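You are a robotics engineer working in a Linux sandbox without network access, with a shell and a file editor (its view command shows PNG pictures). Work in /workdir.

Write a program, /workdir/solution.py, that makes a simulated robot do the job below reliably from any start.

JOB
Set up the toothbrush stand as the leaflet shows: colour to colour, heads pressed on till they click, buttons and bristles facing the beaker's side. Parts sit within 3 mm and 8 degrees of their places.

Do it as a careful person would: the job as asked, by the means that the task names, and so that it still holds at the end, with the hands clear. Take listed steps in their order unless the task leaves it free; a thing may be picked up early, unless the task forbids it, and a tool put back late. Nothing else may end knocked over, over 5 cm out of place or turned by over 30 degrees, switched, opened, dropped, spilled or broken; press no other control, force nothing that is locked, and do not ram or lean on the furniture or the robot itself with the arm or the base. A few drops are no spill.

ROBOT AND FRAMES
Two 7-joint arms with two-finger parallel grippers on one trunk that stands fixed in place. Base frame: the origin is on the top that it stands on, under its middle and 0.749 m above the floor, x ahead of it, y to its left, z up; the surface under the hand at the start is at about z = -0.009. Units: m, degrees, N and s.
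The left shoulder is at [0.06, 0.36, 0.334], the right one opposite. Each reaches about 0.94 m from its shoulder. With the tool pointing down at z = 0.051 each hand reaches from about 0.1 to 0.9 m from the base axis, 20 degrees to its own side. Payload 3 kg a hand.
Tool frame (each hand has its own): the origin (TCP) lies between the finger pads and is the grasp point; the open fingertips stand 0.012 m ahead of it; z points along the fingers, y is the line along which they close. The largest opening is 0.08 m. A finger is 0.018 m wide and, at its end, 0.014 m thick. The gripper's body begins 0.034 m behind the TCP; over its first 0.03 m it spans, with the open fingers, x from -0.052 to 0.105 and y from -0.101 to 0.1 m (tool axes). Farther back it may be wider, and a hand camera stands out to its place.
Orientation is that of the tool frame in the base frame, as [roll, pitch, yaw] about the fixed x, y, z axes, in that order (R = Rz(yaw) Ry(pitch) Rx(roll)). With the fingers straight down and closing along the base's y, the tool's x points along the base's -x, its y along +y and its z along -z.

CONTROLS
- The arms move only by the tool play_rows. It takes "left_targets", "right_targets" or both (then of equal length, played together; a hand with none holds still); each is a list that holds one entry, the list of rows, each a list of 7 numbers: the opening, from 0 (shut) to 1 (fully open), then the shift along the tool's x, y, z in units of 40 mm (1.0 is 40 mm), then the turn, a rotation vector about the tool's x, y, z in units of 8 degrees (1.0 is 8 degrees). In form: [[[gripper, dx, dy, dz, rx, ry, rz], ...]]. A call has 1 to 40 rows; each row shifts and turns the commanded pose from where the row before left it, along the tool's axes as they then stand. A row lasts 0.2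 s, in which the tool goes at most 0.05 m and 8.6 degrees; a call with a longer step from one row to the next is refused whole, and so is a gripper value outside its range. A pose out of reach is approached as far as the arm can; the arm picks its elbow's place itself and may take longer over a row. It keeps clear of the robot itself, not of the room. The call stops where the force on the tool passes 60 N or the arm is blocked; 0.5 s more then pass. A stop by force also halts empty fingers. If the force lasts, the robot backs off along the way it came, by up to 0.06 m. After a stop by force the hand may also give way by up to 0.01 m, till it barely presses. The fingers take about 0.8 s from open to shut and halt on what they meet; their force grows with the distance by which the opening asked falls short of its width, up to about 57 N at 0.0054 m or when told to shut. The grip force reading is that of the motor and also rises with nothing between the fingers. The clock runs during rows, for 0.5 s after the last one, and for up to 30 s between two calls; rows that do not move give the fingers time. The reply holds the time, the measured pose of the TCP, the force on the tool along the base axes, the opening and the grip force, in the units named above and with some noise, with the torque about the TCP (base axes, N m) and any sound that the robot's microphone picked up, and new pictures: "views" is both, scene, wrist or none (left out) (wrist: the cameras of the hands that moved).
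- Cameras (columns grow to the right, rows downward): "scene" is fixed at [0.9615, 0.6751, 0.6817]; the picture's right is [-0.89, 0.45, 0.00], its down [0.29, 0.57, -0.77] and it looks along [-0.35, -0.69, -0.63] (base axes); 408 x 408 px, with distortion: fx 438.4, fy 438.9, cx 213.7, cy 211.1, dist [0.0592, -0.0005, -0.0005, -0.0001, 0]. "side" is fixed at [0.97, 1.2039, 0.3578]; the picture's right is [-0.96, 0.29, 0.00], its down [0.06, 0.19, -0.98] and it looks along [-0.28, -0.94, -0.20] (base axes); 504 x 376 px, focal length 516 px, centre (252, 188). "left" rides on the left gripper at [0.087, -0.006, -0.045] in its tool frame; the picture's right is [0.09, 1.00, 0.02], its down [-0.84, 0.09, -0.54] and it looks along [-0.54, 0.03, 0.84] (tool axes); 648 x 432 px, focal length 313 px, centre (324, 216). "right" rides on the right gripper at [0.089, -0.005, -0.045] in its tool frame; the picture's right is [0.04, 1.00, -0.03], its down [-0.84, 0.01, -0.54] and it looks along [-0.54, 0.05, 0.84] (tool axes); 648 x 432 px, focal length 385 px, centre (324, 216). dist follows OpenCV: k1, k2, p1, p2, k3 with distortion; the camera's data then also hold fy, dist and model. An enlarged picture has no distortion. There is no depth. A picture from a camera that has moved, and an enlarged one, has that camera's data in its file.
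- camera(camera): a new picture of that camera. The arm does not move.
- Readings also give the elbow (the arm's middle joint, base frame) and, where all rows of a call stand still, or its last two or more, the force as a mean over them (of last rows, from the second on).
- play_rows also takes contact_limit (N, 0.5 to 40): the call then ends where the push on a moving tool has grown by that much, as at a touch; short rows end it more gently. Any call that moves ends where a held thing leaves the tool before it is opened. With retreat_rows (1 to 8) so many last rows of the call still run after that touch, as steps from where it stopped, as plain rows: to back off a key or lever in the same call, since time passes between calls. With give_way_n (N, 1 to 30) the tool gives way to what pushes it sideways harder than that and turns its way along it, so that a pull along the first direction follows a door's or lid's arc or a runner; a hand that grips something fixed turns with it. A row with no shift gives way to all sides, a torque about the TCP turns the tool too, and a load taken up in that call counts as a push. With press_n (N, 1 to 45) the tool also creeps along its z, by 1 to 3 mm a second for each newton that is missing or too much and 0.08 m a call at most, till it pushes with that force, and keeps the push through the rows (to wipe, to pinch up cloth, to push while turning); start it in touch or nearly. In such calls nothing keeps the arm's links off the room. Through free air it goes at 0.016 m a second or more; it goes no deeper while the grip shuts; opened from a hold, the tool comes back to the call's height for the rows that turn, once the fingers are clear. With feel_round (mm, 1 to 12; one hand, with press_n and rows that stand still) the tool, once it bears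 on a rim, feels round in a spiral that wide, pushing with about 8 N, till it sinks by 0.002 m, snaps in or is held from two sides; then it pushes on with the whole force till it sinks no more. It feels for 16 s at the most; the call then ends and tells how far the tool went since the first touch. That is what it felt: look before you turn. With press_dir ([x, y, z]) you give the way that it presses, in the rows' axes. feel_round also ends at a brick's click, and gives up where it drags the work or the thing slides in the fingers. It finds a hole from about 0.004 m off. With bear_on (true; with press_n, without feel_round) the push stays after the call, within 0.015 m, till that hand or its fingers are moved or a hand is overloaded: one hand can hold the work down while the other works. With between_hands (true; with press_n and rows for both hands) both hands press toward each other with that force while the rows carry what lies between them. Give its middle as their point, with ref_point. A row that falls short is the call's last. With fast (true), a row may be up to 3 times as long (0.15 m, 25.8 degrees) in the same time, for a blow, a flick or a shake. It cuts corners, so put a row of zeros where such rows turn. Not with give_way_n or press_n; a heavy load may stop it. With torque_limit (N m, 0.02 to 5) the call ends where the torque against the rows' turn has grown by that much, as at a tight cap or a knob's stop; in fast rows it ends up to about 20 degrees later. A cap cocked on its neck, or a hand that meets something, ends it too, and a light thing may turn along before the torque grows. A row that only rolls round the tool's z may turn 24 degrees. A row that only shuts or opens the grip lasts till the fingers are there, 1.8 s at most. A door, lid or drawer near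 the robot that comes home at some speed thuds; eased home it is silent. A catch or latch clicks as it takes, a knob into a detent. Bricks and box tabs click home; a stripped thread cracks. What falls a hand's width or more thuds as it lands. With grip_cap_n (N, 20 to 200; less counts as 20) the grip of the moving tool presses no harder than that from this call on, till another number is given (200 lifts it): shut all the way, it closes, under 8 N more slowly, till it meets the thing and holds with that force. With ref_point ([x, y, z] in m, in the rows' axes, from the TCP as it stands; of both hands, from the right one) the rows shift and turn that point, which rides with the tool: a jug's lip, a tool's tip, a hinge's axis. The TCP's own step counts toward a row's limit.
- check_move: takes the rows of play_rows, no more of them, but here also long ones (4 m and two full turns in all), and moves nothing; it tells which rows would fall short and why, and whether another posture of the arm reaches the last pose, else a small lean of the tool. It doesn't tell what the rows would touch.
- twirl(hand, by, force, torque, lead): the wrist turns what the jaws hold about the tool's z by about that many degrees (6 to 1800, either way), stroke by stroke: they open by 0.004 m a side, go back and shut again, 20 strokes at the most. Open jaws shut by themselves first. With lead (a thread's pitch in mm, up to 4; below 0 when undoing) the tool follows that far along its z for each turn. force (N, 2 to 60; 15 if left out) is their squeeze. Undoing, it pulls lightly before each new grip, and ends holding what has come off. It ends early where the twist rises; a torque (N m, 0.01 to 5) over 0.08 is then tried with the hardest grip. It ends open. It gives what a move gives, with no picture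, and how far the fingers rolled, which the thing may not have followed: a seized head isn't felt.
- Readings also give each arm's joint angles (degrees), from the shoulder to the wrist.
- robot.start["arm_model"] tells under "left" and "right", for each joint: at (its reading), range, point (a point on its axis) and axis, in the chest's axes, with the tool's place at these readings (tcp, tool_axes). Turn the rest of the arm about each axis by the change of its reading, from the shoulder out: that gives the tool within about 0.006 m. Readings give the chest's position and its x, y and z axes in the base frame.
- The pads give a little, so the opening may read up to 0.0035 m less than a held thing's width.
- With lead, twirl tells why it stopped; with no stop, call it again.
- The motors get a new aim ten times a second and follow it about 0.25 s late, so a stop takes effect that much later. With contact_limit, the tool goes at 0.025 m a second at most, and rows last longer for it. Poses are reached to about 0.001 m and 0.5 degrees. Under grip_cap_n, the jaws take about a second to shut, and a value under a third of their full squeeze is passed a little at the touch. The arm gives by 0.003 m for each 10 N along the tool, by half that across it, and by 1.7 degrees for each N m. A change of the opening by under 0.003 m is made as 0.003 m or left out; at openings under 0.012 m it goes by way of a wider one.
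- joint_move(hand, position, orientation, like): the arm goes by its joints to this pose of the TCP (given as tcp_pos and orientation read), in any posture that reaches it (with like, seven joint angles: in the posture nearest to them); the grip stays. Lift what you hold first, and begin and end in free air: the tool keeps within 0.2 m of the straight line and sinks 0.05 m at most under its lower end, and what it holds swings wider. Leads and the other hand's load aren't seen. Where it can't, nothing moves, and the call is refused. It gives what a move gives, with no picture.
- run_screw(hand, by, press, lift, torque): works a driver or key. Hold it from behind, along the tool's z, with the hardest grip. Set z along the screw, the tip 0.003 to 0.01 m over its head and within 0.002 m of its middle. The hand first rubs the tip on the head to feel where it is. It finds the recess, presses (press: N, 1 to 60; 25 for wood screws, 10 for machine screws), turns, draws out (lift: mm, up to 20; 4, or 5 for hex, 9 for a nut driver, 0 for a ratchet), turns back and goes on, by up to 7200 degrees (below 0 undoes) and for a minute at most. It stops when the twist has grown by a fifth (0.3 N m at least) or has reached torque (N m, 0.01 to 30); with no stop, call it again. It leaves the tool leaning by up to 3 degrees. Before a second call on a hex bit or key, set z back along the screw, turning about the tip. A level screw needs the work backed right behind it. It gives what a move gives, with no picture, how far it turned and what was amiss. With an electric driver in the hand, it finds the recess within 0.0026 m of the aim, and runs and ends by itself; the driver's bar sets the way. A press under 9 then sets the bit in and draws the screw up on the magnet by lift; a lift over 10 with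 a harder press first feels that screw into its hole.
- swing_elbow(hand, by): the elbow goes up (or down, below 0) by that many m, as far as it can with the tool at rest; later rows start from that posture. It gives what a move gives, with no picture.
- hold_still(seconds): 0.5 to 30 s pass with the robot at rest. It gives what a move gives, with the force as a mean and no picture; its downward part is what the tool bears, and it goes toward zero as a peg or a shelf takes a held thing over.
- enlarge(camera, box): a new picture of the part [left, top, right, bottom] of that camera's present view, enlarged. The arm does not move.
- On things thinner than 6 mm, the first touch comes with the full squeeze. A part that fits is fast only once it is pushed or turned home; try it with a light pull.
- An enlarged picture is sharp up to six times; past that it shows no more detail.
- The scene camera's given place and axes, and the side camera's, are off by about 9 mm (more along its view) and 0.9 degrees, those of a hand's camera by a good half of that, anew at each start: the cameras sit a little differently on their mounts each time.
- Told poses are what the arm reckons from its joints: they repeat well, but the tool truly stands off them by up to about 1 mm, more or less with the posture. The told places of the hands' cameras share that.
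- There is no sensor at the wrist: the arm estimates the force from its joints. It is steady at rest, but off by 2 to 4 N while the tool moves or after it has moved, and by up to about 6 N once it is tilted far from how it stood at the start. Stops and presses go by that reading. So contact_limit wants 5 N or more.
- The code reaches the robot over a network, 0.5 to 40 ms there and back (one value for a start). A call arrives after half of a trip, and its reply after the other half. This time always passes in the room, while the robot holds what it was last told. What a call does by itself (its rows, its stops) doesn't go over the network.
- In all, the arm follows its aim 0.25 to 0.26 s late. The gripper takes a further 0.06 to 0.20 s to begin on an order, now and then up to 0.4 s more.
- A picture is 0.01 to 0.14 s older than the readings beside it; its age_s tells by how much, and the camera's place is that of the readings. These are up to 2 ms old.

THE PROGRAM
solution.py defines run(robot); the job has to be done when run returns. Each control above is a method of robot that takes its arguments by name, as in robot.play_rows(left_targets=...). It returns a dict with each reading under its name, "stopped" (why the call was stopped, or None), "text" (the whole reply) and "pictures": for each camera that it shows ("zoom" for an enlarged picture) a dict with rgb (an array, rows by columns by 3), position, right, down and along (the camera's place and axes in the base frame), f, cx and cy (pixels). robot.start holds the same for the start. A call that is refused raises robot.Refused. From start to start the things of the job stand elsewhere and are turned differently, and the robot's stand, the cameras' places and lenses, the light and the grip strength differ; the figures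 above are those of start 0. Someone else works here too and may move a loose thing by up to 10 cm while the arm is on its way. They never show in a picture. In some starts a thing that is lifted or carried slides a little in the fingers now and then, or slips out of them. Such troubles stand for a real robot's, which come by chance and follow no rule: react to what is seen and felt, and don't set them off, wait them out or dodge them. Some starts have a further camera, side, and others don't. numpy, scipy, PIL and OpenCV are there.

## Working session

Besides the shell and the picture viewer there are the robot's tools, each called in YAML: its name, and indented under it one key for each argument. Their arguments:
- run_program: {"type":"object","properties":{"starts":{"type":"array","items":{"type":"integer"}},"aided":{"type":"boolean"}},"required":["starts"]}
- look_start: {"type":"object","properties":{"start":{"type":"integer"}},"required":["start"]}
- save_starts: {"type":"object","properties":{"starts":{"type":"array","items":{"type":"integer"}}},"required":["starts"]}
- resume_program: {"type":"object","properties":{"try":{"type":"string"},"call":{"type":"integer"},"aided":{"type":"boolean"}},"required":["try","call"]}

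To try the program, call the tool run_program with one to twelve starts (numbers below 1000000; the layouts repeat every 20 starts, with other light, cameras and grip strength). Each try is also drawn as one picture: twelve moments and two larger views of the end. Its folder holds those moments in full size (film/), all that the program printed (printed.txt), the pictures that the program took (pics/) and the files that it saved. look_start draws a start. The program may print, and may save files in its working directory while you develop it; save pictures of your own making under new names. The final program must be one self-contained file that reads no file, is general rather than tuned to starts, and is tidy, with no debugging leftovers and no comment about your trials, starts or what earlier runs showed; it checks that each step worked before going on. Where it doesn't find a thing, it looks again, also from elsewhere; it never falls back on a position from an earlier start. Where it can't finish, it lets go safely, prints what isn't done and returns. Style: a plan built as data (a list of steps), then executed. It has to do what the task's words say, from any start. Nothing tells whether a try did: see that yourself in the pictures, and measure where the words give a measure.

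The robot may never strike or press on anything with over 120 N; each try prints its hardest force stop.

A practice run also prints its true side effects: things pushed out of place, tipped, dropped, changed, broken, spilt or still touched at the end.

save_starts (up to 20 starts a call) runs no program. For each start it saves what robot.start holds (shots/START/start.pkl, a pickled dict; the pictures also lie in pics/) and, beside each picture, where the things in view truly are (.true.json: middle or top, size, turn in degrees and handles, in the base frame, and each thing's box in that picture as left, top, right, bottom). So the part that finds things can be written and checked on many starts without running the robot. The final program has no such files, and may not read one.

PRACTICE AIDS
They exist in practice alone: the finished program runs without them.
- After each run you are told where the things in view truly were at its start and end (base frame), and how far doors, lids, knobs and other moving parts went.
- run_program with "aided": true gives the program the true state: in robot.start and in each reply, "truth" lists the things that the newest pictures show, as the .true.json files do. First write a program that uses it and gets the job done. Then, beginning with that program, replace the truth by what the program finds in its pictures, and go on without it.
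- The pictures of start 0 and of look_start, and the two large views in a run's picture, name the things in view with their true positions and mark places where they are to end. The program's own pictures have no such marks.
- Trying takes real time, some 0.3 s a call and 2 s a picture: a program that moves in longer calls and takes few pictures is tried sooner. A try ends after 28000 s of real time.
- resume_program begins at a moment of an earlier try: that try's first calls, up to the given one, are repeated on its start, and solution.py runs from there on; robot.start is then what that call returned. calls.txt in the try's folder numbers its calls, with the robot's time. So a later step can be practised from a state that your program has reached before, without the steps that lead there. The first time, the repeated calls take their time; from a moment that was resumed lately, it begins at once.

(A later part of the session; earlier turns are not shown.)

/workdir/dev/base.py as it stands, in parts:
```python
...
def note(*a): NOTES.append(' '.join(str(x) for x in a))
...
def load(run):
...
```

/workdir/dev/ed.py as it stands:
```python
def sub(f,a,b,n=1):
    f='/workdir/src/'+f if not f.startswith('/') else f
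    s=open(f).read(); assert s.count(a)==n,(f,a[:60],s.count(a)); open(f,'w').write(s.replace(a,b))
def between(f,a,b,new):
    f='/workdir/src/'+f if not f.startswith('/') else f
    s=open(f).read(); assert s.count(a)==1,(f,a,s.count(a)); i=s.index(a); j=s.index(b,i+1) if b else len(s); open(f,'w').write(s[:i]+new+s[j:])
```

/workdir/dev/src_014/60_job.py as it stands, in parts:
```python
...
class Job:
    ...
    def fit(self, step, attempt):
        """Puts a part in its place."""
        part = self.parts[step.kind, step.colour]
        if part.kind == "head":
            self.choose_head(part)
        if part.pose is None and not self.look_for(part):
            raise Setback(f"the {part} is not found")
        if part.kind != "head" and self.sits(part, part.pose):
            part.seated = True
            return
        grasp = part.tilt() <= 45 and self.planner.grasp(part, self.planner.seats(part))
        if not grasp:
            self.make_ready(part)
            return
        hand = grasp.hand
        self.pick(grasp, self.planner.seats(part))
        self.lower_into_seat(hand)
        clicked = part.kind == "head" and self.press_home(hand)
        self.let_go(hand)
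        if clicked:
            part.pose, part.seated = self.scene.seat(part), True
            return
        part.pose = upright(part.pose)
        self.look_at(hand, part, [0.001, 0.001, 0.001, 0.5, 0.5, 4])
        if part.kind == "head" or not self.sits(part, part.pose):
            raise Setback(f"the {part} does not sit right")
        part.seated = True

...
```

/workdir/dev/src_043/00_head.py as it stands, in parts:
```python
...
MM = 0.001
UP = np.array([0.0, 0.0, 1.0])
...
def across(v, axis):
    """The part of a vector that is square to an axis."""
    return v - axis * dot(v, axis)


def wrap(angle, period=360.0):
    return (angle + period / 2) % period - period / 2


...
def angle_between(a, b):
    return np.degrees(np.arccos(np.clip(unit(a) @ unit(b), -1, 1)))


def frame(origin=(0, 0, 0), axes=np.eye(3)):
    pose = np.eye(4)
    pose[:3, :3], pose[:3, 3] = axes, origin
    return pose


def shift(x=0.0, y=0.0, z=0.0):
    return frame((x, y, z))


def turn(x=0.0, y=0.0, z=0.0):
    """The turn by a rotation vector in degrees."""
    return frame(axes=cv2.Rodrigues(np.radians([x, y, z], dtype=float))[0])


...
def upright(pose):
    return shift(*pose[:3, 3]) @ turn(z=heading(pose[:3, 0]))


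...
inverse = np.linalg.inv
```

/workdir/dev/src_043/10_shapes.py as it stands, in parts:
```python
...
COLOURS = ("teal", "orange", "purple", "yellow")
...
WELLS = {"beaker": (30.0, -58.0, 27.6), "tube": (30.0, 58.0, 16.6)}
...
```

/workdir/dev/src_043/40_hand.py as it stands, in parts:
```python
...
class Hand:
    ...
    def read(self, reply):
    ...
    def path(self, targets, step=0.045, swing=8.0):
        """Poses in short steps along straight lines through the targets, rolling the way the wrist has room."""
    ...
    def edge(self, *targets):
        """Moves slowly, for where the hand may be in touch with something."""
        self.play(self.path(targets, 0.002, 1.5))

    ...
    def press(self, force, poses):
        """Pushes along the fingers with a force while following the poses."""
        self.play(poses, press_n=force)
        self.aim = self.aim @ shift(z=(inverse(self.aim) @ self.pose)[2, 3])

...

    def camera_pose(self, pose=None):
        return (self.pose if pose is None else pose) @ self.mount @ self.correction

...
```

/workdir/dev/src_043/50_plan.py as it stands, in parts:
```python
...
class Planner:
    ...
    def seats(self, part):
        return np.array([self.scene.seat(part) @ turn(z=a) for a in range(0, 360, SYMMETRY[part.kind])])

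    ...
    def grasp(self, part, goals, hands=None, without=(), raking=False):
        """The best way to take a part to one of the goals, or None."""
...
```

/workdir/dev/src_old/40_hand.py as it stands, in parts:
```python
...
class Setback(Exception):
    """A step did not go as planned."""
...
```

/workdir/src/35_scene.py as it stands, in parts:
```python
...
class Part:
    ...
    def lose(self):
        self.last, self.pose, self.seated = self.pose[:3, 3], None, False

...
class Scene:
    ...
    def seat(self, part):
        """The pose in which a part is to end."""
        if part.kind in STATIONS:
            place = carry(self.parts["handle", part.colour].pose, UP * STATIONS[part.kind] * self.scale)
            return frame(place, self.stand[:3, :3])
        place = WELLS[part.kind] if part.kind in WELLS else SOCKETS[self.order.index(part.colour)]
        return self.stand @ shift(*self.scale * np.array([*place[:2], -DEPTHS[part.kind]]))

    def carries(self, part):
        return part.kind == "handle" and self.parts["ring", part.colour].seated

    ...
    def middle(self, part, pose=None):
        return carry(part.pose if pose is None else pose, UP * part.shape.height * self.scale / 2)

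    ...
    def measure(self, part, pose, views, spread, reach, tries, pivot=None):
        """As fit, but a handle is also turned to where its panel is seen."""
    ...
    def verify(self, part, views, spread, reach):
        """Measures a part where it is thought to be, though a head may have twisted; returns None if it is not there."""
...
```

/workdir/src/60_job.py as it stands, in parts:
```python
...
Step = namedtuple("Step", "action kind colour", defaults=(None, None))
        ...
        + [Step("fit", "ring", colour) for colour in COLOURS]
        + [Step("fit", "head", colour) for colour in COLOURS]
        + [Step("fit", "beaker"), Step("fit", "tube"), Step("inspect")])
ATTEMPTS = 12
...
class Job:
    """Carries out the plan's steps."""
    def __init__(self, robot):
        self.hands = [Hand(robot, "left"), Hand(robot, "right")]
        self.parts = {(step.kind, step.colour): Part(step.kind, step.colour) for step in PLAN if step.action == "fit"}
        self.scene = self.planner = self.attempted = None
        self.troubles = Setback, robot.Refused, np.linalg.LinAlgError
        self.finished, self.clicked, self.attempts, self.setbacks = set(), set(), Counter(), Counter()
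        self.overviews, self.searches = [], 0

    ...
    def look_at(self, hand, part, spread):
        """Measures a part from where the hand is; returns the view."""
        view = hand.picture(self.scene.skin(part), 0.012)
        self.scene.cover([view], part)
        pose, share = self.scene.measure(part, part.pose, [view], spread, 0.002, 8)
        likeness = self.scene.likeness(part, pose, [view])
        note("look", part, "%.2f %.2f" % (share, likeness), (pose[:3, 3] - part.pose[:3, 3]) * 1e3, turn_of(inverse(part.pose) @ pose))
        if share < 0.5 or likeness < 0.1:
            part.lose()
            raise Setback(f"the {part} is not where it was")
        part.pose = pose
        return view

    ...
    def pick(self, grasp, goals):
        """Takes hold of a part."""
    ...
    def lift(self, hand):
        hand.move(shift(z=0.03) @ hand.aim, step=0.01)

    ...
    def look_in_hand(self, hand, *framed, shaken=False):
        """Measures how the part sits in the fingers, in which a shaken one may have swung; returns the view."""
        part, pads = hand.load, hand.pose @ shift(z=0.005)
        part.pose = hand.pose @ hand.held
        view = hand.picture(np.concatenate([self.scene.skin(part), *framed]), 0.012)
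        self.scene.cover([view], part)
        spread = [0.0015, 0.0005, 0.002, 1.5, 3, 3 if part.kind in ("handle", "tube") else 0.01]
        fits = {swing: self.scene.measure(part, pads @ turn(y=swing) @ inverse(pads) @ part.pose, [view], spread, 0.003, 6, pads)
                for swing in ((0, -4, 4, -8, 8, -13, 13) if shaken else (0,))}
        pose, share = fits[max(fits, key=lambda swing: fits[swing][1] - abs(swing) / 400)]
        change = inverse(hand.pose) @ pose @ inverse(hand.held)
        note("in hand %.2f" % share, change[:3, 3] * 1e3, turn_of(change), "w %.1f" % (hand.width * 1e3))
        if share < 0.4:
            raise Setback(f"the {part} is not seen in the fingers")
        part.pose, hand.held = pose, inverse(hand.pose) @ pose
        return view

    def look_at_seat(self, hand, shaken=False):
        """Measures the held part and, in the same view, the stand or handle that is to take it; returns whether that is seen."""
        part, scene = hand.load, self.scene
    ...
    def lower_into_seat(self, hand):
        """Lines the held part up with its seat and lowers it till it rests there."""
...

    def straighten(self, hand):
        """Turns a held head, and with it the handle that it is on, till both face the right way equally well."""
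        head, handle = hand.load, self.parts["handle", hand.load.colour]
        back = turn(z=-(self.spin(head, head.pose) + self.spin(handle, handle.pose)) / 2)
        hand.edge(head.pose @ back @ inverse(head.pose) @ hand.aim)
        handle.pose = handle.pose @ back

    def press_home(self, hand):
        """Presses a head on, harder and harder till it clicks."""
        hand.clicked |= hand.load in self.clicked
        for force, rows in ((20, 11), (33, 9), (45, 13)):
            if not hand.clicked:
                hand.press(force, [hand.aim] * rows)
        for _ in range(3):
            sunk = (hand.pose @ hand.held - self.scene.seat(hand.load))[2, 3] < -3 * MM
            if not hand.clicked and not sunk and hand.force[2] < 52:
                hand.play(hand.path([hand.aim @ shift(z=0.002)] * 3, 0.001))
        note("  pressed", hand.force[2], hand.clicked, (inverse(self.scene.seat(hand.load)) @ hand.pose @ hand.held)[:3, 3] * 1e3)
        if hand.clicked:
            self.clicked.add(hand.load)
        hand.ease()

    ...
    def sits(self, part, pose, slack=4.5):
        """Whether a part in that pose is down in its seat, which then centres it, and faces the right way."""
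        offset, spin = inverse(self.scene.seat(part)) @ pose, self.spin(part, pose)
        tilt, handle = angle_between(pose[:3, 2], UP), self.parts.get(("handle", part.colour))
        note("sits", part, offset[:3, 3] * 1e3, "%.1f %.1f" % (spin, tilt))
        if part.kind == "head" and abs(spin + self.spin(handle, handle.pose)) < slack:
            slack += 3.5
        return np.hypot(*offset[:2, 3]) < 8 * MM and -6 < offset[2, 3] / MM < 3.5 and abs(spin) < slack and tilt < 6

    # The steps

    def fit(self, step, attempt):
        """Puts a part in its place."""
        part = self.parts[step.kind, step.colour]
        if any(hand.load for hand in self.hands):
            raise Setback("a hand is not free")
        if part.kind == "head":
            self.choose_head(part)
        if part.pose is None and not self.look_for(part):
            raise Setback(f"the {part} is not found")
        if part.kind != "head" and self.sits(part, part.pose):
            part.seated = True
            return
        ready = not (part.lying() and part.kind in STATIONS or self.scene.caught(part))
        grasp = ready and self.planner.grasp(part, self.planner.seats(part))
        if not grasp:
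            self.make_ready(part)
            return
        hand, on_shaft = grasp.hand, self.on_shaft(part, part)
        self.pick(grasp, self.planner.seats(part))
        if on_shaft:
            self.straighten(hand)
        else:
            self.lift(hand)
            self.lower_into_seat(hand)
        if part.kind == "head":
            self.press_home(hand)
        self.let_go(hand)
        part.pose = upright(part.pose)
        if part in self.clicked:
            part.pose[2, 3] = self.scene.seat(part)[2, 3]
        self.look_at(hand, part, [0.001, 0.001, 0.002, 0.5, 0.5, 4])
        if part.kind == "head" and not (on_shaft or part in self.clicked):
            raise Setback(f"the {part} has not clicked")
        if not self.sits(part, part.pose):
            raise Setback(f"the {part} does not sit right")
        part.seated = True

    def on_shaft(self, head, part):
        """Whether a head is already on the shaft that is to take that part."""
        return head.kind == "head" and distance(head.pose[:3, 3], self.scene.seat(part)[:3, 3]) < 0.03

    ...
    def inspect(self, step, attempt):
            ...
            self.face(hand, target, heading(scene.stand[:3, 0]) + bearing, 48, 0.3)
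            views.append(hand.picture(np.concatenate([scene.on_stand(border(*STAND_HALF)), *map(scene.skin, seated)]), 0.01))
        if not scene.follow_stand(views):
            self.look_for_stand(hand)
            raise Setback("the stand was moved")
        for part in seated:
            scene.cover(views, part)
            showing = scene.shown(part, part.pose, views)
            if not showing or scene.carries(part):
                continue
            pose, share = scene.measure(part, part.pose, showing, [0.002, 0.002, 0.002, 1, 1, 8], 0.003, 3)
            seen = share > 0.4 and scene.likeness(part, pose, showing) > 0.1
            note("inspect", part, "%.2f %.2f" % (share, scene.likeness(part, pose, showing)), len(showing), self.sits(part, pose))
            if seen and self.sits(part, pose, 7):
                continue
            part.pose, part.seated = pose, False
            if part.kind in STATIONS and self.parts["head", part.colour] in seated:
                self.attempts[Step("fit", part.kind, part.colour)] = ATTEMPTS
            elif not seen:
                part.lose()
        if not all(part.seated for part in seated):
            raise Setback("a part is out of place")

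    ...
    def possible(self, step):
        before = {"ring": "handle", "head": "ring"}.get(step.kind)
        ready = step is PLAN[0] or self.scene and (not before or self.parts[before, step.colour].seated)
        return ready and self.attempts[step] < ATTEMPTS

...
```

```bash
cd /workdir && cat > /tmp/e.py <<'E'
exec(open('/workdir/dev/ed.py').read())
F='60_job.py'
between(F,'        pose, share = self.scene.measure(part, part.pose, [view], spread, 0.002, 8)','            part.lose()\n            raise Setback(f"the {part} is not where it was")','''        pose = self.scene.verify(part, [view], spread, 0.002)
        if pose is None:
''')
sub(F,'''        part.pose, hand.held = pose, inverse(hand.pose) @ pose
        return view
''','''        part.pose, hand.held = pose, inverse(hand.pose) @ pose
        if share > 0.7 and part.kind not in WELLS and abs(hand.held[1, 2]) < 0.05:
            hand.trim(across(hand.held[:3, 3], hand.held[:3, 2])[1])
        return view
''')
sub('40_hand.py','''    def camera_pose(self, pose=None):''','''    def trim(self, aside):
        """Corrects the camera's place by how far aside it shows a thing that the fingers hold in their middle."""
        self.correction = inverse(self.mount) @ shift(y=-np.clip(0.4 * aside, -0.7 * MM, 0.7 * MM)) @ self.mount @ self.correction

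    def camera_pose(self, pose=None):''')
between(F,'    def straighten(self, hand):','    def press_home(self, hand):','''    def straighten(self, hand):
        """Turns a held head on its shaft and presses it home. Pressed down, it turns on the handle; else both turn."""
        head, handle = hand.load, self.parts["handle", hand.load.colour]

        def turned(angle):
            return hand.aim @ hand.held @ turn(z=angle) @ inverse(hand.held)

        twist = wrap(self.spin(handle, handle.pose) - self.spin(head, head.pose))
        angle = twist + np.clip(0.35 * twist, -12, 12)
        hand.press(25, [hand.aim] * 8 + hand.path([turned(angle)], swing=1.4 + abs(angle) / 40))
        handle.pose = handle.pose @ turn(z=0.14 * angle)
        self.press_home(hand)
        if hand.clicked:
            back = -self.spin(handle, handle.pose)
            hand.edge(turned(back))
            handle.pose = handle.pose @ turn(z=back)

''')
between(F,'''        offset, spin = inverse(self.scene.seat(part)) @ pose, self.spin(part, pose)''','    # The steps','''        offset, spin = inverse(self.scene.seat(part)) @ pose, abs(self.spin(part, pose))
        if part.kind == "head":
            handle = self.parts["handle", part.colour]
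            spin = max(spin, abs(self.spin(handle, handle.pose)) - 1)
        tilt = angle_between(pose[:3, 2], UP)
        note("sits", part, offset[:3, 3] * 1e3, "%.1f %.1f %.1f" % (self.spin(part, pose), spin, tilt))
        return np.hypot(*offset[:2, 3]) < 8 * MM and -6 < offset[2, 3] / MM < 3.5 and spin < slack and tilt < 6

''')
sub(F,'''        hand, on_shaft = grasp.hand, self.on_shaft(part, part)
        self.pick(grasp, self.planner.seats(part))
        if on_shaft:
            self.straighten(hand)
        else:
            self.lift(hand)
            self.lower_into_seat(hand)
        if part.kind == "head":
            self.press_home(hand)
''','''        hand, sat = grasp.hand, self.sits(part, part.pose)
        self.pick(grasp, self.planner.seats(part))
        if self.on_shaft(part, part):
            self.straighten(hand)
        else:
            self.lift(hand)
            self.lower_into_seat(hand)
            if part.kind == "head":
                self.press_home(hand)
''')
sub(F,'not (on_shaft or part in self.clicked)','not (sat or part in self.clicked)')
between(F,'''            if not showing or scene.carries(part):''','''        if not all(part.seated for part in seated):''','''            pose = scene.verify(part, showing, [0.002, 0.002, 0.002, 1, 1, 8], 0.003) if showing else part.pose
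            if scene.carries(part):
                part.pose = part.pose if pose is None else frame(part.pose[:3, 3], upright(pose)[:3, :3])
            elif pose is None or not self.sits(part, pose, 6):
                part.pose, part.seated = part.pose if pose is None else pose, False
                if part.kind == "ring" and self.parts["head", part.colour] in seated:
                    self.attempts[Step("fit", "ring", part.colour)] = ATTEMPTS
                elif pose is None:
                    part.lose()
''')
sub(F,'''        + [Step("fit", "head", colour) for colour in COLOURS]
''','''        + [Step("fit", "head", colour) for colour in COLOURS] + [Step("inspect", "head")]
''')
E
python3 /tmp/e.py; cat dev/ed.py; grep -n "def inspect" -A32 src/60_job.py; cat src/50_plan.py
```

```text
def sub(f,a,b,n=1):
    f='/workdir/src/'+f if not f.startswith('/') else f
    s=open(f).read(); assert s.count(a)==n,(f,a[:60],s.count(a)); open(f,'w').write(s.replace(a,b))
def between(f,a,b,new):
    f='/workdir/src/'+f if not f.startswith('/') else f
    s=open(f).read(); assert s.count(a)==1,(f,a,s.count(a)); i=s.index(a); j=s.index(b,i+1) if b else len(s); open(f,'w').write(s[:i]+new+s[j:])
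526:    def inspect(self, step, attempt):
527-        """Looks at the stand from the front and checks the parts that have been put in."""
528-        scene = self.scene
529-        target = scene.on_stand((-20, 0, 70))
530-        hand = self.nearest_hand(target)
531-        self.use(hand)
532-        seated = [part for part in scene.known() if part.seated]
533-        views = []
534-        for bearing in (150, 210):
535-            self.face(hand, target, heading(scene.stand[:3, 0]) + bearing, 48, 0.3)
536-            views.append(hand.picture(np.concatenate([scene.on_stand(border(*STAND_HALF)), *map(scene.skin, seated)]), 0.01))
537-        if not scene.follow_stand(views):
538-            self.look_for_stand(hand)
539-            raise Setback("the stand was moved")
540-        for part in seated:
541-            scene.cover(views, part)
542-            showing = scene.shown(part, part.pose, views)
543-            pose = scene.verify(part, showing, [0.002, 0.002, 0.002, 1, 1, 8], 0.003) if showing else part.pose
544-            if scene.carries(part):
545-                part.pose = part.pose if pose is None else frame(part.pose[:3, 3], upright(pose)[:3, :3])
546-            elif pose is None or not self.sits(part, pose, 6):
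547-                part.pose, part.seated = part.pose if pose is None else pose, False
548-                if part.kind == "ring" and self.parts["head", part.colour] in seated:
549-                    self.attempts[Step("fit", "ring", part.colour)] = ATTEMPTS
550-                elif pose is None:
551-                    part.lose()
552-        if not all(part.seated for part in seated):
553-            raise Setback("a part is out of place")
554-
555-    def recover(self, hand):
556-        """Lifts a hand clear, and sets down what it still holds."""
557-        part = hand.load
558-        if part:


# ---------------------------------------------------------------- grasps and routes

Grasp = namedtuple("Grasp", "cost hand part hold opening")

# The turns about its axis after which a part looks the same, and the force to hold it with.
SYMMETRY = {"handle": 360, "ring": 15, "head": 360, "beaker": 15, "tube": 180}
SQUEEZE = {"handle": 200, "ring": 200, "head": 200, "beaker": 22, "tube": 20}
HOVER, TRIAL_SHIFT, RAKE_DEPTH = 0.06, 0.014, 0.004
BARRED = 100


def gaps(poses, points, boxes):
    """For each tool pose, how far the nearest point stays from the boxes; below zero if it is inside."""
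    reach = np.abs(boxes).max() + 0.06
    points = points[np.all((points > poses[:, :3, 3].min(0) - reach) & (points < poses[:, :3, 3].max(0) + reach), 1)]
    middle, half = np.mean(boxes, 1)[..., None], np.diff(boxes, axis=1)[:, 0, :, None] / 2
    low, high = np.min(boxes, (0, 1)) - 0.04, np.max(boxes, (0, 1)) + 0.04
    found = []
    for pose in poses:
        local = (points - pose[:3, 3]) @ pose[:3, :3]
        local = local[np.all((local > low) & (local < high), 1)].T.copy()
        found.append((np.abs(local - middle) - half).max(1).min(initial=0.04))
    return np.array(found)


def crowding(gap, wanted, least):
    """The cost of a gap: nothing from the wanted width on, barred under the least."""
    return BARRED * (gap < least) + 4 * (np.maximum(wanted - gap, 0) / (wanted - least)) ** 2


def release(part, opening):
    """The opening at which a part is let go: for a head, so wide that its brush, however turned, cannot hang on a finger."""
    return max(opening, 0.035) if part.kind == "head" else opening


def finger_corners(opening):
    return np.concatenate([corners_of(box) for box in hand_boxes(opening)[[0, 3]]])


class Planner:
    """Chooses grasps, places, viewpoints and routes that keep the arms clear of the scene."""

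    def __init__(self, scene, hands, reaches):
        self.scene, self.hands, self.reaches = scene, hands, reaches
        self.failed = []

    def arm_gaps(self, hand, poses):
        """How far the wrist and forearm, which are wider than high, stay from the table and the things on it."""
        wrist, forearm = hand.posture(poses)[:2]
        aside = 0.06 * unit(np.cross(forearm, poses[:, :3, 2]))
        balls = np.array([wrist + aside, wrist - aside, wrist - 0.14 * forearm + aside, wrist - 0.14 * forearm - aside, wrist])
        tree = cKDTree(np.r_[self.scene.things(hand.load), self.scene.ledges()][::3])
        return np.minimum(tree.query(balls)[0], balls[..., 2] - self.scene.table).min(0) - 0.07

    def arm_cost(self, hand, poses):
        strain = np.max([hand.strain(shift(z=z) @ poses) for z in (0, 0.08, 0.16)], 0)
        return BARRED * (strain > 1.1) + 1.5 * strain ** 2 + crowding(self.arm_gaps(hand, poses), 0.025, 0.0)

    def room_cost(self, poses, opening, things):
        """The cost of the hand's nearness to things, ledges and the ground."""
        boxes = hand_boxes(opening)
        corners = np.concatenate([corners_of(box) for box in boxes[6:]])
        corners = np.array([carry(pose, corners) for pose in poses])
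        return (crowding(gaps(poses, things, boxes), 8 * MM, 1.2 * MM)
                + crowding(gaps(poses, self.scene.ledges(), boxes), 4 * MM, 0.8 * MM)
                + crowding((corners[..., 2] - self.scene.ground(corners)).min(1), 9 * MM, 2 * MM))

    def sight_cost(self, hand, poses, points, things):
        """The cost of things that stand between the hand's camera and a point."""
        eyes = (poses @ hand.mount)[:, None, :3, 3]
        lines = eyes + np.linspace(0, 0.85, 30)[:, None] * (np.reshape(points, (-1, 1, 3)) - eyes)
        return 2 * ramp(cKDTree(things).query(lines, distance_upper_bound=0.02)[0].min(1), 0.016, 0.004)

    def approaches(self, part):
        """Ways to come at a part, each with its cost and the tool's pose in the part's frame."""
        def hold(height, spin, aside=0, lean=0):
            return shift(z=height) @ turn(z=spin) @ shift(aside) @ turn(y=lean) @ TOOL_DOWN

        scale, kind = self.scene.scale, part.kind
        if part.lying():
            top = heading(part.pose[2, :2])
            heights = {"handle": range(45, 110, 12), "ring": (4.5,), "head": (10, 17, 24, 44), "beaker": (35, 50, 62),
                       "tube": range(35, 100, 12)}[kind]
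            by_faces = [(4 + back / 8 + abs(x) / 4, hold(4.5 * scale, top, 0, 90) @ turn(z=roll) @ shift(x * MM, 0, -back * MM))
                        for roll in (-90, 90) for x in (0, -4, 4) for back in (6, 11, 15) if kind == "ring"]
            return by_faces + [(abs(lean - 62) / 25 + abs(z - np.median(heights)) / 30, hold(z * scale, top + flip, 0, lean * sign))
                               for z in heights for lean in (45, 55, 65, 75, 90, 115) for flip, sign in ((0, 1), (180, -1))]
        z = {"handle": SHAFT_TOP * scale - 29.5 * MM, "ring": 4.5 * scale, "head": NECK_TOP * scale - 7 * MM,
             "beaker": 60 * scale, "tube": 124 * scale - 20 * MM}[kind]
        if self.scene.caught(part):
            inward = heading(self.scene.inward(self.scene.middle(part)) @ part.pose[:3, :3])
            return [(abs(a) / 20, hold(z, inward + side + a)) for side in (-90, 90) for a in range(-24, 25, 6)]
        leans = {"ring": (0, -12, 12, -24, 24, -35, 35), "beaker": (0, -12, 12), "tube": (0, -15, 15)}.get(kind, (0,))
        shifts = {"ring": (-5.5, -3, 3, 5.5), "head": (-4, 4)}.get(kind, ())
        slants = [(0, lean) for lean in leans] + [(x * MM, 0) for x in shifts]
        turns = np.arange(0.0, 360, 90 if kind == "tube" else 15)
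        if SYMMETRY[kind] < 90 and self.scene.trays:
            turns += heading((inverse(part.pose) @ self.scene.nearest_tray(part))[:3, 0])
        # Fingers that meet an oval handle or the rim of a brush askew tend to twist it.
        askew = np.abs(np.sin(np.radians(2 * turns))) * (kind in ("handle", "head"))
        return [(abs(lean) / 20 + abs(x) * 150 + 1.6 * twist, hold(z, a, x, lean))
                for a, twist in zip(turns, askew) for x, lean in slants]

    def holds(self, part, without=()):
        """Ways to hold a part: their costs with the room that they need, the tool's poses in the part's frame, the openings."""
        skin, floor, found = part.shape.skin * self.scene.scale, self.scene.skin(part)[:, 2].min(), []
        for cost, hold in self.approaches(part):
            local = carry(inverse(hold), skin)
            width = 2 * np.abs(local[(np.abs(local[:, 0]) < 11 * MM) & (local[:, 2] < 13 * MM), 1]).max()
            tips = carry(part.pose @ hold, finger_corners(width + 7 * MM))
            hold = shift(*max(floor + 1.5 * MM - tips[:, 2].min(), 0) * part.pose[2, :3]) @ hold
            held = self.thickness(part, inverse(hold)) > (0.75 * width if part.lying() else 0)
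            cost += BARRED * (not held or gaps(hold[None], skin, hand_boxes(width)[6:])[0] < 2 * MM)
            found += [(cost, hold, width + 7 * MM), (cost + 1.5, hold, width + 3.5 * MM)]
        costs, holds, openings = (np.array(v) for v in zip(*found))
        things = self.scene.things(part, *without)
        pinched = things if self.scene.caught(part) else np.r_[things, self.scene.ledges()]
        for opening in np.unique(openings.round(4)):
            alike = openings.round(4) == opening
            costs[alike] += self.room_cost(part.pose @ holds[alike], opening, things)
            between = np.array([[(-9 * MM, -opening / 2, 0), (9 * MM, opening / 2, FINGERTIP)]])
            costs[alike] += BARRED * (gaps(part.pose @ holds[alike], pinched, between) < 0)
        if self.scene.caught(part):
            levered = np.array([self.levering(part, pose)[-1] for pose in part.pose @ holds])
            for aside in (0 * UP, -TRIAL_SHIFT * self.scene.inward(self.scene.middle(part))):
                costs += crowding(gaps(shift(*aside) @ levered, things, hand_boxes(openings[0])), 10 * MM, 4 * MM)
        return costs, holds, openings

    def levering(self, ring, pose):
        """Tool poses that tilt slowly over the fingertip that is in the tray."""
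        side = np.sign(self.scene.inward(self.scene.middle(ring)) @ pose[:3, 1])
        pivot = shift(0, 0.0145 * side, FINGERTIP)
        return [pose @ pivot @ turn(x=angle * side) @ inverse(pivot) for angle in np.r_[0:3:0.5, 3:15:0.08]]

    def cornered(self, part):
        """Whether a part is a ring beside which a tray's rims leave no room for the fingers."""
        return part.kind == "ring" and part.tilt() < 10 and self.holds(part, self.scene.known())[0].min() >= BARRED

    def rakes(self, ring, without=()):
        """As holds, for ways to set a corner of a fingertip in a ring's hole."""
        hole = shift(z=ring.shape.height * self.scene.scale - RAKE_DEPTH)
        holds = np.array([hole @ turn(z=a) @ TOOL_DOWN @ turn(24 * side, 35) @ shift(9 * MM, -54 * MM * side, -FINGERTIP)
                          for a in range(0, 360, 15) for side in (-1, 1)])
        costs = self.room_cost(ring.pose @ holds, FULL_OPENING, self.scene.things(ring, *without))
        return costs, holds, np.full(len(holds), FULL_OPENING)

    def open_ground(self, ring):
        """The pose near a ring in which it has most room, as a list of one."""
        tree = cKDTree(np.r_[self.scene.things(ring), self.scene.ledges()][:, :2])
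        way = max(circle(0.025, 0, 24), key=lambda way: tree.query(ring.pose[:2, 3] + np.outer((0.3, 0.6, 1), way[:2]))[0].sum())
        return (shift(*way) @ ring.pose)[None]

    def thickness(self, part, held):
        """How thick a part is between the pads."""
        local = carry(held, part.shape.skin * self.scene.scale)
        between = local[(np.abs(local[:, 0]) < 8 * MM) & (np.abs(local[:, 2] - 3 * MM) < 7.5 * MM), 1]
        return np.ptp(between) if len(between) else 0.0

    def seats(self, part):
        return np.array([self.scene.seat(part) @ turn(z=a) for a in range(0, 360, SYMMETRY[part.kind])])

    def spots(self, part, tilt):
        """Poses in which a part could be left on the bare table: upright, or tilted so that an arm can then stand it up."""
        spots, things = self.scene.spots, self.scene.things(part)
        half = max(0.03, bool(tilt) * part.shape.height * self.scene.scale / 2)
        for points, room in ((things, half + 0.03), (self.scene.ledges(), half + 0.01)):
            spots = spots[cKDTree(points[:, :2]).query(spots[:, :2])[0] > room]
        spots = spots[self.scene.ground(spots) == self.scene.table]
        if not tilt or not len(spots):
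            return np.reshape([shift(*spot) @ turn(z=a) for spot in spots for a in range(0, 360, 30)], (-1, 4, 4))
        rest = turn(y=tilt - part.tilt()) @ turn(z=-heading(part.pose[:3, 2])) @ part.pose
        rest = shift(*-self.scene.middle(part, rest)[:2], -self.scene.skin(part, rest)[:, 2].min()) @ rest
        places, costs = [], []
        for hand in self.hands:
            facing = np.array([shift(*spot) @ turn(z=heading(hand.shoulder - spot)) for spot in spots])
            poses = facing @ shift(z=0.02) @ turn(y=18) @ turn(z=180) @ TOOL_DOWN
            places += list(facing @ rest)
            costs += list(self.arm_cost(hand, poses) + self.room_cost(poses, 0.05, things))
        return np.array(places)[np.array(costs) < min(costs) + 1]

    def goal(self, hand, part, hold, opening, goals):
        """The easiest of the goals for a part held in that way, with its cost."""
        if not len(goals):
            return np.inf, None
        poses, opening = goals @ hold, release(part, opening)
        cramped = ramp(cKDTree(self.scene.things(part)[:, :2]).query(goals[:, :2, 3])[0], 0.11, 0.06)
        way = 2 * distance(goals[:, :3, 3], part.pose[:3, 3]) + 2 * (cramped - cramped.min())
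        way += np.abs(hand.posture(poses)[3] - hand.posture(part.pose @ hold)[3]) / 400
        best = np.argsort(way + 1.5 * hand.strain(poses) ** 2)[:40]
        carrier = self.scene.parts.get(("handle", part.colour)), self.scene.parts.get(("ring", part.colour))
        things = self.scene.things(part, *[other for other in carrier if other and other.seated])
        cost = (way[best] + self.arm_cost(hand, poses[best]) + self.room_cost(poses[best], opening, things)
                + self.sight_cost(hand, shift(z=0.04) @ poses[best], goals[best, :3, 3] + 0.03 * UP, things))
        cost += BARRED * (carry(poses[0], finger_corners(opening))[:, 2].min() < self.scene.table - 0.5 * MM)
        return cost.min(), goals[best[np.argmin(cost)]]

    def grasp(self, part, goals, hands=None, without=(), raking=False):
        """The best way to take a part to one of the goals, or None."""
        def route(hold, goal):
            return [shift(z=z) @ pose @ hold for pose in (part.pose, goal) for z in (0.15, 0, 0.15)]

        costs, holds, openings = (self.rakes if raking else self.holds)(part, without)
        things, poses = self.scene.things(part, *without), part.pose @ holds
        for failed in self.failed:
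            costs += 1.5 * (turns_between(poses, failed) < 10) * (distance(poses[:, :3, 3], failed[:3, 3]) < 0.01)
        options = []
        for hand in hands or self.hands:
            own = (costs + self.arm_cost(hand, poses) + max(0.0, -3 * hand.side * part.pose[1, 3])
                   + self.sight_cost(hand, poses @ shift(z=-HOVER), self.scene.middle(part), things))
            if hands:
                own += turns_between(poses, hand.aim) > 10
            options += [Grasp(cost, hand, part, hold, opening) for cost, hold, opening in zip(own, holds, openings)]
        best = None
        for option in sorted(options, key=lambda option: option.cost):
            if option.cost >= (best.cost - 0.6 if best else BARRED):
                break
            cost, goal = self.goal(option.hand, part, option.hold, option.opening, goals)
            if option.cost + cost < (best.cost if best else BARRED) and self.reaches(option.hand, route(option.hold, goal)):
                best = option._replace(cost=option.cost + cost)
        return best

    def blockers(self, part, goals):
        """The fewest loose parts that have to go before a part can be taken."""
        blockers = [other for other in self.scene.known(part) if not other.seated]
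        blockers.sort(key=lambda other: distance(self.scene.skin(other)[:, :2], self.scene.middle(part)[:2]).min())
        del blockers[6:]
        if not self.grasp(part, goals, without=blockers):
            return []
        for other in blockers[::-1]:
            if self.grasp(part, goals, without=[one for one in blockers if one is not other]):
                blockers.remove(other)
        return blockers

    def boxes(self, hand):
        """Boxes round a hand and what it holds."""
        boxes = hand_boxes(max(hand.width, hand.opening))
        if not hand.load:
            return boxes
        skin = self.scene.skin(hand.load, hand.held)
        return np.r_[boxes, [[skin.min(0), skin.max(0)]]]

    def route(self, hand, target):
        """A way to the target that bends round the shoulder and rises just high enough to clear everything."""
        boxes = self.boxes(hand)
        corners = np.concatenate([corners_of(box) for box in boxes])
        points = np.r_[self.scene.things(hand.load), self.scene.ledges()]
        radius = min(0.45, *[distance(pose[:2, 3], hand.shoulder[:2]) for pose in (hand.aim, target)])
        for level in min(hand.aim[2, 3], target[2, 3]) + np.arange(0, 0.4, 0.02):
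            ends = [shift(z=max(level - pose[2, 3], 0)) @ pose for pose in (hand.aim, target)]
            crossing = np.array(hand.path(ends, 0.035)[len(hand.path(ends[:1], 0.035)) - 1:])
            outward = crossing[:, :2, 3] - hand.shoulder[:2]
            crossing[:, :2, 3] += unit(outward) * np.maximum(radius - distance(outward, 0), 0)[:, None]
            lowest = min(carry(pose, corners)[:, 2].min() for pose in crossing)
            if min(gaps(crossing, points, boxes).min(), lowest - self.scene.table) > 0.025 and self.arm_gaps(hand, crossing).min() > 0:
                break
        return [ends[0], *crossing, ends[1], target]
```

```bash
cd /workdir && cat > /tmp/e.py <<'E'
exec(open('/workdir/dev/ed.py').read())
F='60_job.py'
sub(F,'''        if part.kind != "head" and self.sits(part, part.pose):
''','''        sat = self.sits(part, part.pose)
        if sat and part.kind != "head":
''')
sub(F,'''        hand, sat = grasp.hand, self.sits(part, part.pose)
''','''        hand = grasp.hand
''')
E
python3 /tmp/e.py; cat > dev/x_slid.py <<'E'
_lis=Job.lower_into_seat; _TW=list(np.random.default_rng().permutation([-9,16,-40,100])*np.random.default_rng().choice([-1,1]))
def _lis2(self,hand):
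    if hand.load.kind=='head' and _TW:
        a=_TW.pop(); note('SETBACK inject',a); seats=self.planner.seats
        self.planner.seats=lambda p:seats(p)@turn(z=a)
        try: _lis(self,hand)
        finally: del self.planner.seats
        hand.held=hand.held@turn(z=-a)
    else: _lis(self,hand)
Job.lower_into_seat=_lis2
E
sh build.sh dev/x_slid.py
```

```text
(no output)
```

run_program:
  starts: [285,303,310]
  aided: true

```text
start 285: the program crashed; ended at 71 s after 55 calls; force stops 0; side effects: none; picture: runs/047_start285/film.png
truly, at the start (base frame, m): toothbrush stand middle [0.521, 0.111, 0.012], turned 93.0 degrees; toothbrush handle middle [0.469, -0.172, 0.075], turned 85.0 degrees; marker ring middle [0.42, 0.359, 0.007], turned -24.0 degrees; toothbrush handle middle [0.521, -0.178, 0.075], turned -40.0 degrees; marker ring middle [0.638, 0.344, 0.003], turned 5.0 degrees; toothbrush handle middle [0.44, -0.254, 0.075], turned 115.0 degrees; marker ring middle [0.624, 0.516, 0.003], turned 160.0 degrees; toothbrush handle middle [0.545, -0.232, 0.075], turned -95.0 degrees; marker ring middle [0.396, 0.468, 0.007], turned -66.0 degrees; rinsing beaker middle [0.622, -0.202, 0.039], turned -40.0 degrees; travel toothpaste middle [0.527, 0.459, 0.064], turned 44.0 degrees; brush head middle [0.463, 0.288, 0.037], turned 13.0 degrees; brush head middle [0.479, 0.333, 0.037], turned 132.0 degrees; brush head middle [0.478, 0.413, 0.037], turned 75.0 degrees; brush head middle [0.453, 0.448, 0.037], turned 89.0 degrees; handle tray middle [0.549, -0.208, 0.004], turned 91.0 degrees
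truly, at the end (base frame, m): toothbrush stand middle [0.521, 0.111, 0.012], turned 93.0 degrees; toothbrush handle middle [0.469, -0.172, 0.075], turned 85.0 degrees; marker ring middle [0.42, 0.359, 0.007], turned -24.0 degrees; toothbrush handle middle [0.521, -0.178, 0.075], turned -40.0 degrees; marker ring middle [0.638, 0.344, 0.003], turned 5.0 degrees; toothbrush handle middle [0.44, -0.254, 0.075], turned 115.0 degrees; marker ring middle [0.624, 0.516, 0.003], turned 160.0 degrees; toothbrush handle middle [0.545, -0.232, 0.075], turned -95.0 degrees; marker ring middle [0.396, 0.468, 0.007], turned -66.0 degrees; rinsing beaker middle [0.622, -0.202, 0.039], turned -40.0 degrees; travel toothpaste middle [0.527, 0.459, 0.064], turned 44.0 degrees; brush head middle [0.463, 0.288, 0.037], turned 13.0 degrees; brush head middle [0.479, 0.333, 0.037], turned 132.0 degrees; brush head middle [0.478, 0.413, 0.037], turned 75.0 degrees; brush head middle [0.453, 0.448, 0.037], turned 89.0 degrees; brush head tray middle [0.48, 0.375, 0.006], turned 85.0 degrees
Traceback (most recent call last):
  File "solution.py", line 2168, in run
    try: _run(r)
         ~~~~^^^
  File "solution.py", line 2080, in run
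    undone = job.execute(PLAN)
  File "solution.py", line 2050, in execute
    possible = list(filter(self.possible, open_steps))
  File "solution.py", line 2036, in possible
    ready = step is PLAN[0] or self.scene and (not before or self.parts[before, step.colour].seated)
                                                             ~~~~~~~~~~^^^^^^^^^^^^^^^^^^^^^
KeyError: ('ring', None)

start 303: the program crashed; ended at 136 s after 102 calls; force stops 0; side effects: none; picture: runs/047_start303/film.png
truly, at the start (base frame, m): toothbrush stand middle [0.517, -0.116, 0.005], turned 120.0 degrees; toothbrush handle middle [0.564, -0.448, 0.069], turned 144.0 degrees; marker ring middle [0.45, 0.299, -0.004], turned 51.0 degrees; toothbrush handle middle [0.531, -0.353, 0.069], turned 150.0 degrees; marker ring middle [0.417, 0.246, 0.0], turned 40.0 degrees; toothbrush handle middle [0.496, -0.461, 0.069], turned 143.0 degrees; marker ring middle [0.578, 0.304, -0.004], turned -89.0 degrees; toothbrush handle middle [0.475, -0.347, 0.069], turned 44.0 degrees; marker ring middle [0.648, 0.175, 0.0], turned -43.0 degrees; rinsing beaker middle [0.643, -0.359, 0.033], turned -151.0 degrees; travel toothpaste middle [0.568, 0.096, 0.058], turned 27.0 degrees; brush head middle [0.516, 0.097, 0.031], turned 80.0 degrees; brush head middle [0.496, 0.118, 0.031], turned 136.0 degrees; brush head middle [0.495, 0.17, 0.031], turned 76.0 degrees; brush head middle [0.507, 0.225, 0.031], turned 67.0 degrees; brush head tray middle [0.522, 0.153, 0.0], turned 83.0 degrees
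truly, at the end (base frame, m): toothbrush stand middle [0.456, -0.114, 0.005], turned 120.0 degrees; toothbrush handle middle [0.564, -0.448, 0.069], turned 144.0 degrees; marker ring middle [0.45, 0.299, -0.004], turned 51.0 degrees; toothbrush handle middle [0.531, -0.353, 0.069], turned 150.0 degrees; marker ring middle [0.417, 0.246, 0.0], turned 40.0 degrees; toothbrush handle middle [0.496, -0.461, 0.069], turned 143.0 degrees; marker ring middle [0.578, 0.304, -0.004], turned -89.0 degrees; toothbrush handle middle [0.475, -0.347, 0.069], turned 44.0 degrees; marker ring middle [0.648, 0.175, 0.0], turned -43.0 degrees; rinsing beaker middle [0.643, -0.359, 0.033], turned -151.0 degrees; travel toothpaste middle [0.568, 0.096, 0.058], turned 27.0 degrees; brush head middle [0.516, 0.097, 0.031], turned 80.0 degrees; brush head middle [0.496, 0.118, 0.031], turned 136.0 degrees; brush head middle [0.495, 0.17, 0.031], turned 76.0 degrees; brush head middle [0.507, 0.225, 0.031], turned 67.0 degrees; leaflet middle [0.204, -0.069, 0.124], turned 95.0 degrees
Traceback (most recent call last):
  File "solution.py", line 2168, in run
    try: _run(r)
         ~~~~^^^
  File "solution.py", line 2080, in run
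    undone = job.execute(PLAN)
  File "solution.py", line 2050, in execute
    possible = list(filter(self.possible, open_steps))
  File "solution.py", line 2036, in possible
    ready = step is PLAN[0] or self.scene and (not before or self.parts[before, step.colour].seated)
                                                             ~~~~~~~~~~^^^^^^^^^^^^^^^^^^^^^
KeyError: ('ring', None)

start 310: the program crashed; ended at 71 s after 55 calls; force stops 0; side effects: none; picture: runs/047_start310/film.png
truly, at the start (base frame, m): toothbrush stand middle [0.453, -0.028, 0.006], turned 121.0 degrees; toothbrush handle middle [0.667, -0.18, 0.065], turned 117.0 degrees; marker ring middle [0.418, 0.302, -0.003], turned 14.0 degrees; toothbrush handle middle [0.696, -0.266, 0.065], turned 66.0 degrees; marker ring middle [0.209, 0.198, 0.001], turned 41.0 degrees; toothbrush handle middle [0.638, -0.338, 0.065], turned -66.0 degrees; marker ring middle [0.321, 0.389, -0.003], turned -59.0 degrees; toothbrush handle middle [0.599, -0.251, 0.065], turned -106.0 degrees; marker ring middle [0.337, 0.22, 0.001], turned 143.0 degrees; rinsing beaker middle [0.717, -0.132, 0.032], turned 55.0 degrees; travel toothpaste middle [0.279, 0.085, 0.054], turned -162.0 degrees; brush head middle [0.372, 0.159, 0.029], turned 143.0 degrees; brush head middle [0.31, 0.171, 0.029], turned 132.0 degrees; brush head middle [0.269, 0.212, 0.029], turned 122.0 degrees; brush head middle [0.242, 0.246, 0.029], turned 132.0 degrees; handle tray middle [0.692, -0.229, -0.001], turned 123.0 degrees
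truly, at the end (base frame, m): toothbrush stand middle [0.454, -0.028, 0.006], turned 121.0 degrees; toothbrush handle middle [0.667, -0.18, 0.065], turned 117.0 degrees; marker ring middle [0.418, 0.302, -0.003], turned 14.0 degrees; toothbrush handle middle [0.696, -0.266, 0.065], turned 66.0 degrees; marker ring middle [0.209, 0.198, 0.001], turned 41.0 degrees; toothbrush handle middle [0.638, -0.338, 0.065], turned -66.0 degrees; marker ring middle [0.321, 0.389, -0.003], turned -59.0 degrees; toothbrush handle middle [0.599, -0.251, 0.065], turned -106.0 degrees; marker ring middle [0.337, 0.22, 0.001], turned 143.0 degrees; rinsing beaker middle [0.717, -0.132, 0.032], turned 55.0 degrees; travel toothpaste middle [0.279, 0.085, 0.054], turned -162.0 degrees; brush head middle [0.372, 0.159, 0.029], turned 143.0 degrees; brush head middle [0.31, 0.171, 0.029], turned 132.0 degrees; brush head middle [0.269, 0.212, 0.029], turned 122.0 degrees; brush head middle [0.242, 0.246, 0.029], turned 132.0 degrees; leaflet middle [0.24, -0.186, 0.126], turned 123.0 degrees
Traceback (most recent call last):
  File "solution.py", line 2168, in run
    try: _run(r)
         ~~~~^^^
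  File "solution.py", line 2080, in run
    undone = job.execute(PLAN)
  File "solution.py", line 2050, in execute
    possible = list(filter(self.possible, open_steps))
  File "solution.py", line 2036, in possible
    ready = step is PLAN[0] or self.scene and (not before or self.parts[before, step.colour].seated)
                                                             ~~~~~~~~~~^^^^^^^^^^^^^^^^^^^^^
KeyError: ('ring', None)
```

```bash
cd /workdir && cat > /tmp/e.py <<'E'
exec(open('/workdir/dev/ed.py').read())
F='60_job.py'
sub(F,'before = {"ring": "handle", "head": "ring"}.get(step.kind)','before = step.colour and {"ring": "handle", "head": "ring"}.get(step.kind)')
sub(F,'Setback, robot.Refused, np.linalg.LinAlgError','Setback, robot.Refused, ValueError, IndexError')
E
python3 /tmp/e.py; sh build.sh dev/x_slid.py
```

```text
(no output)
```

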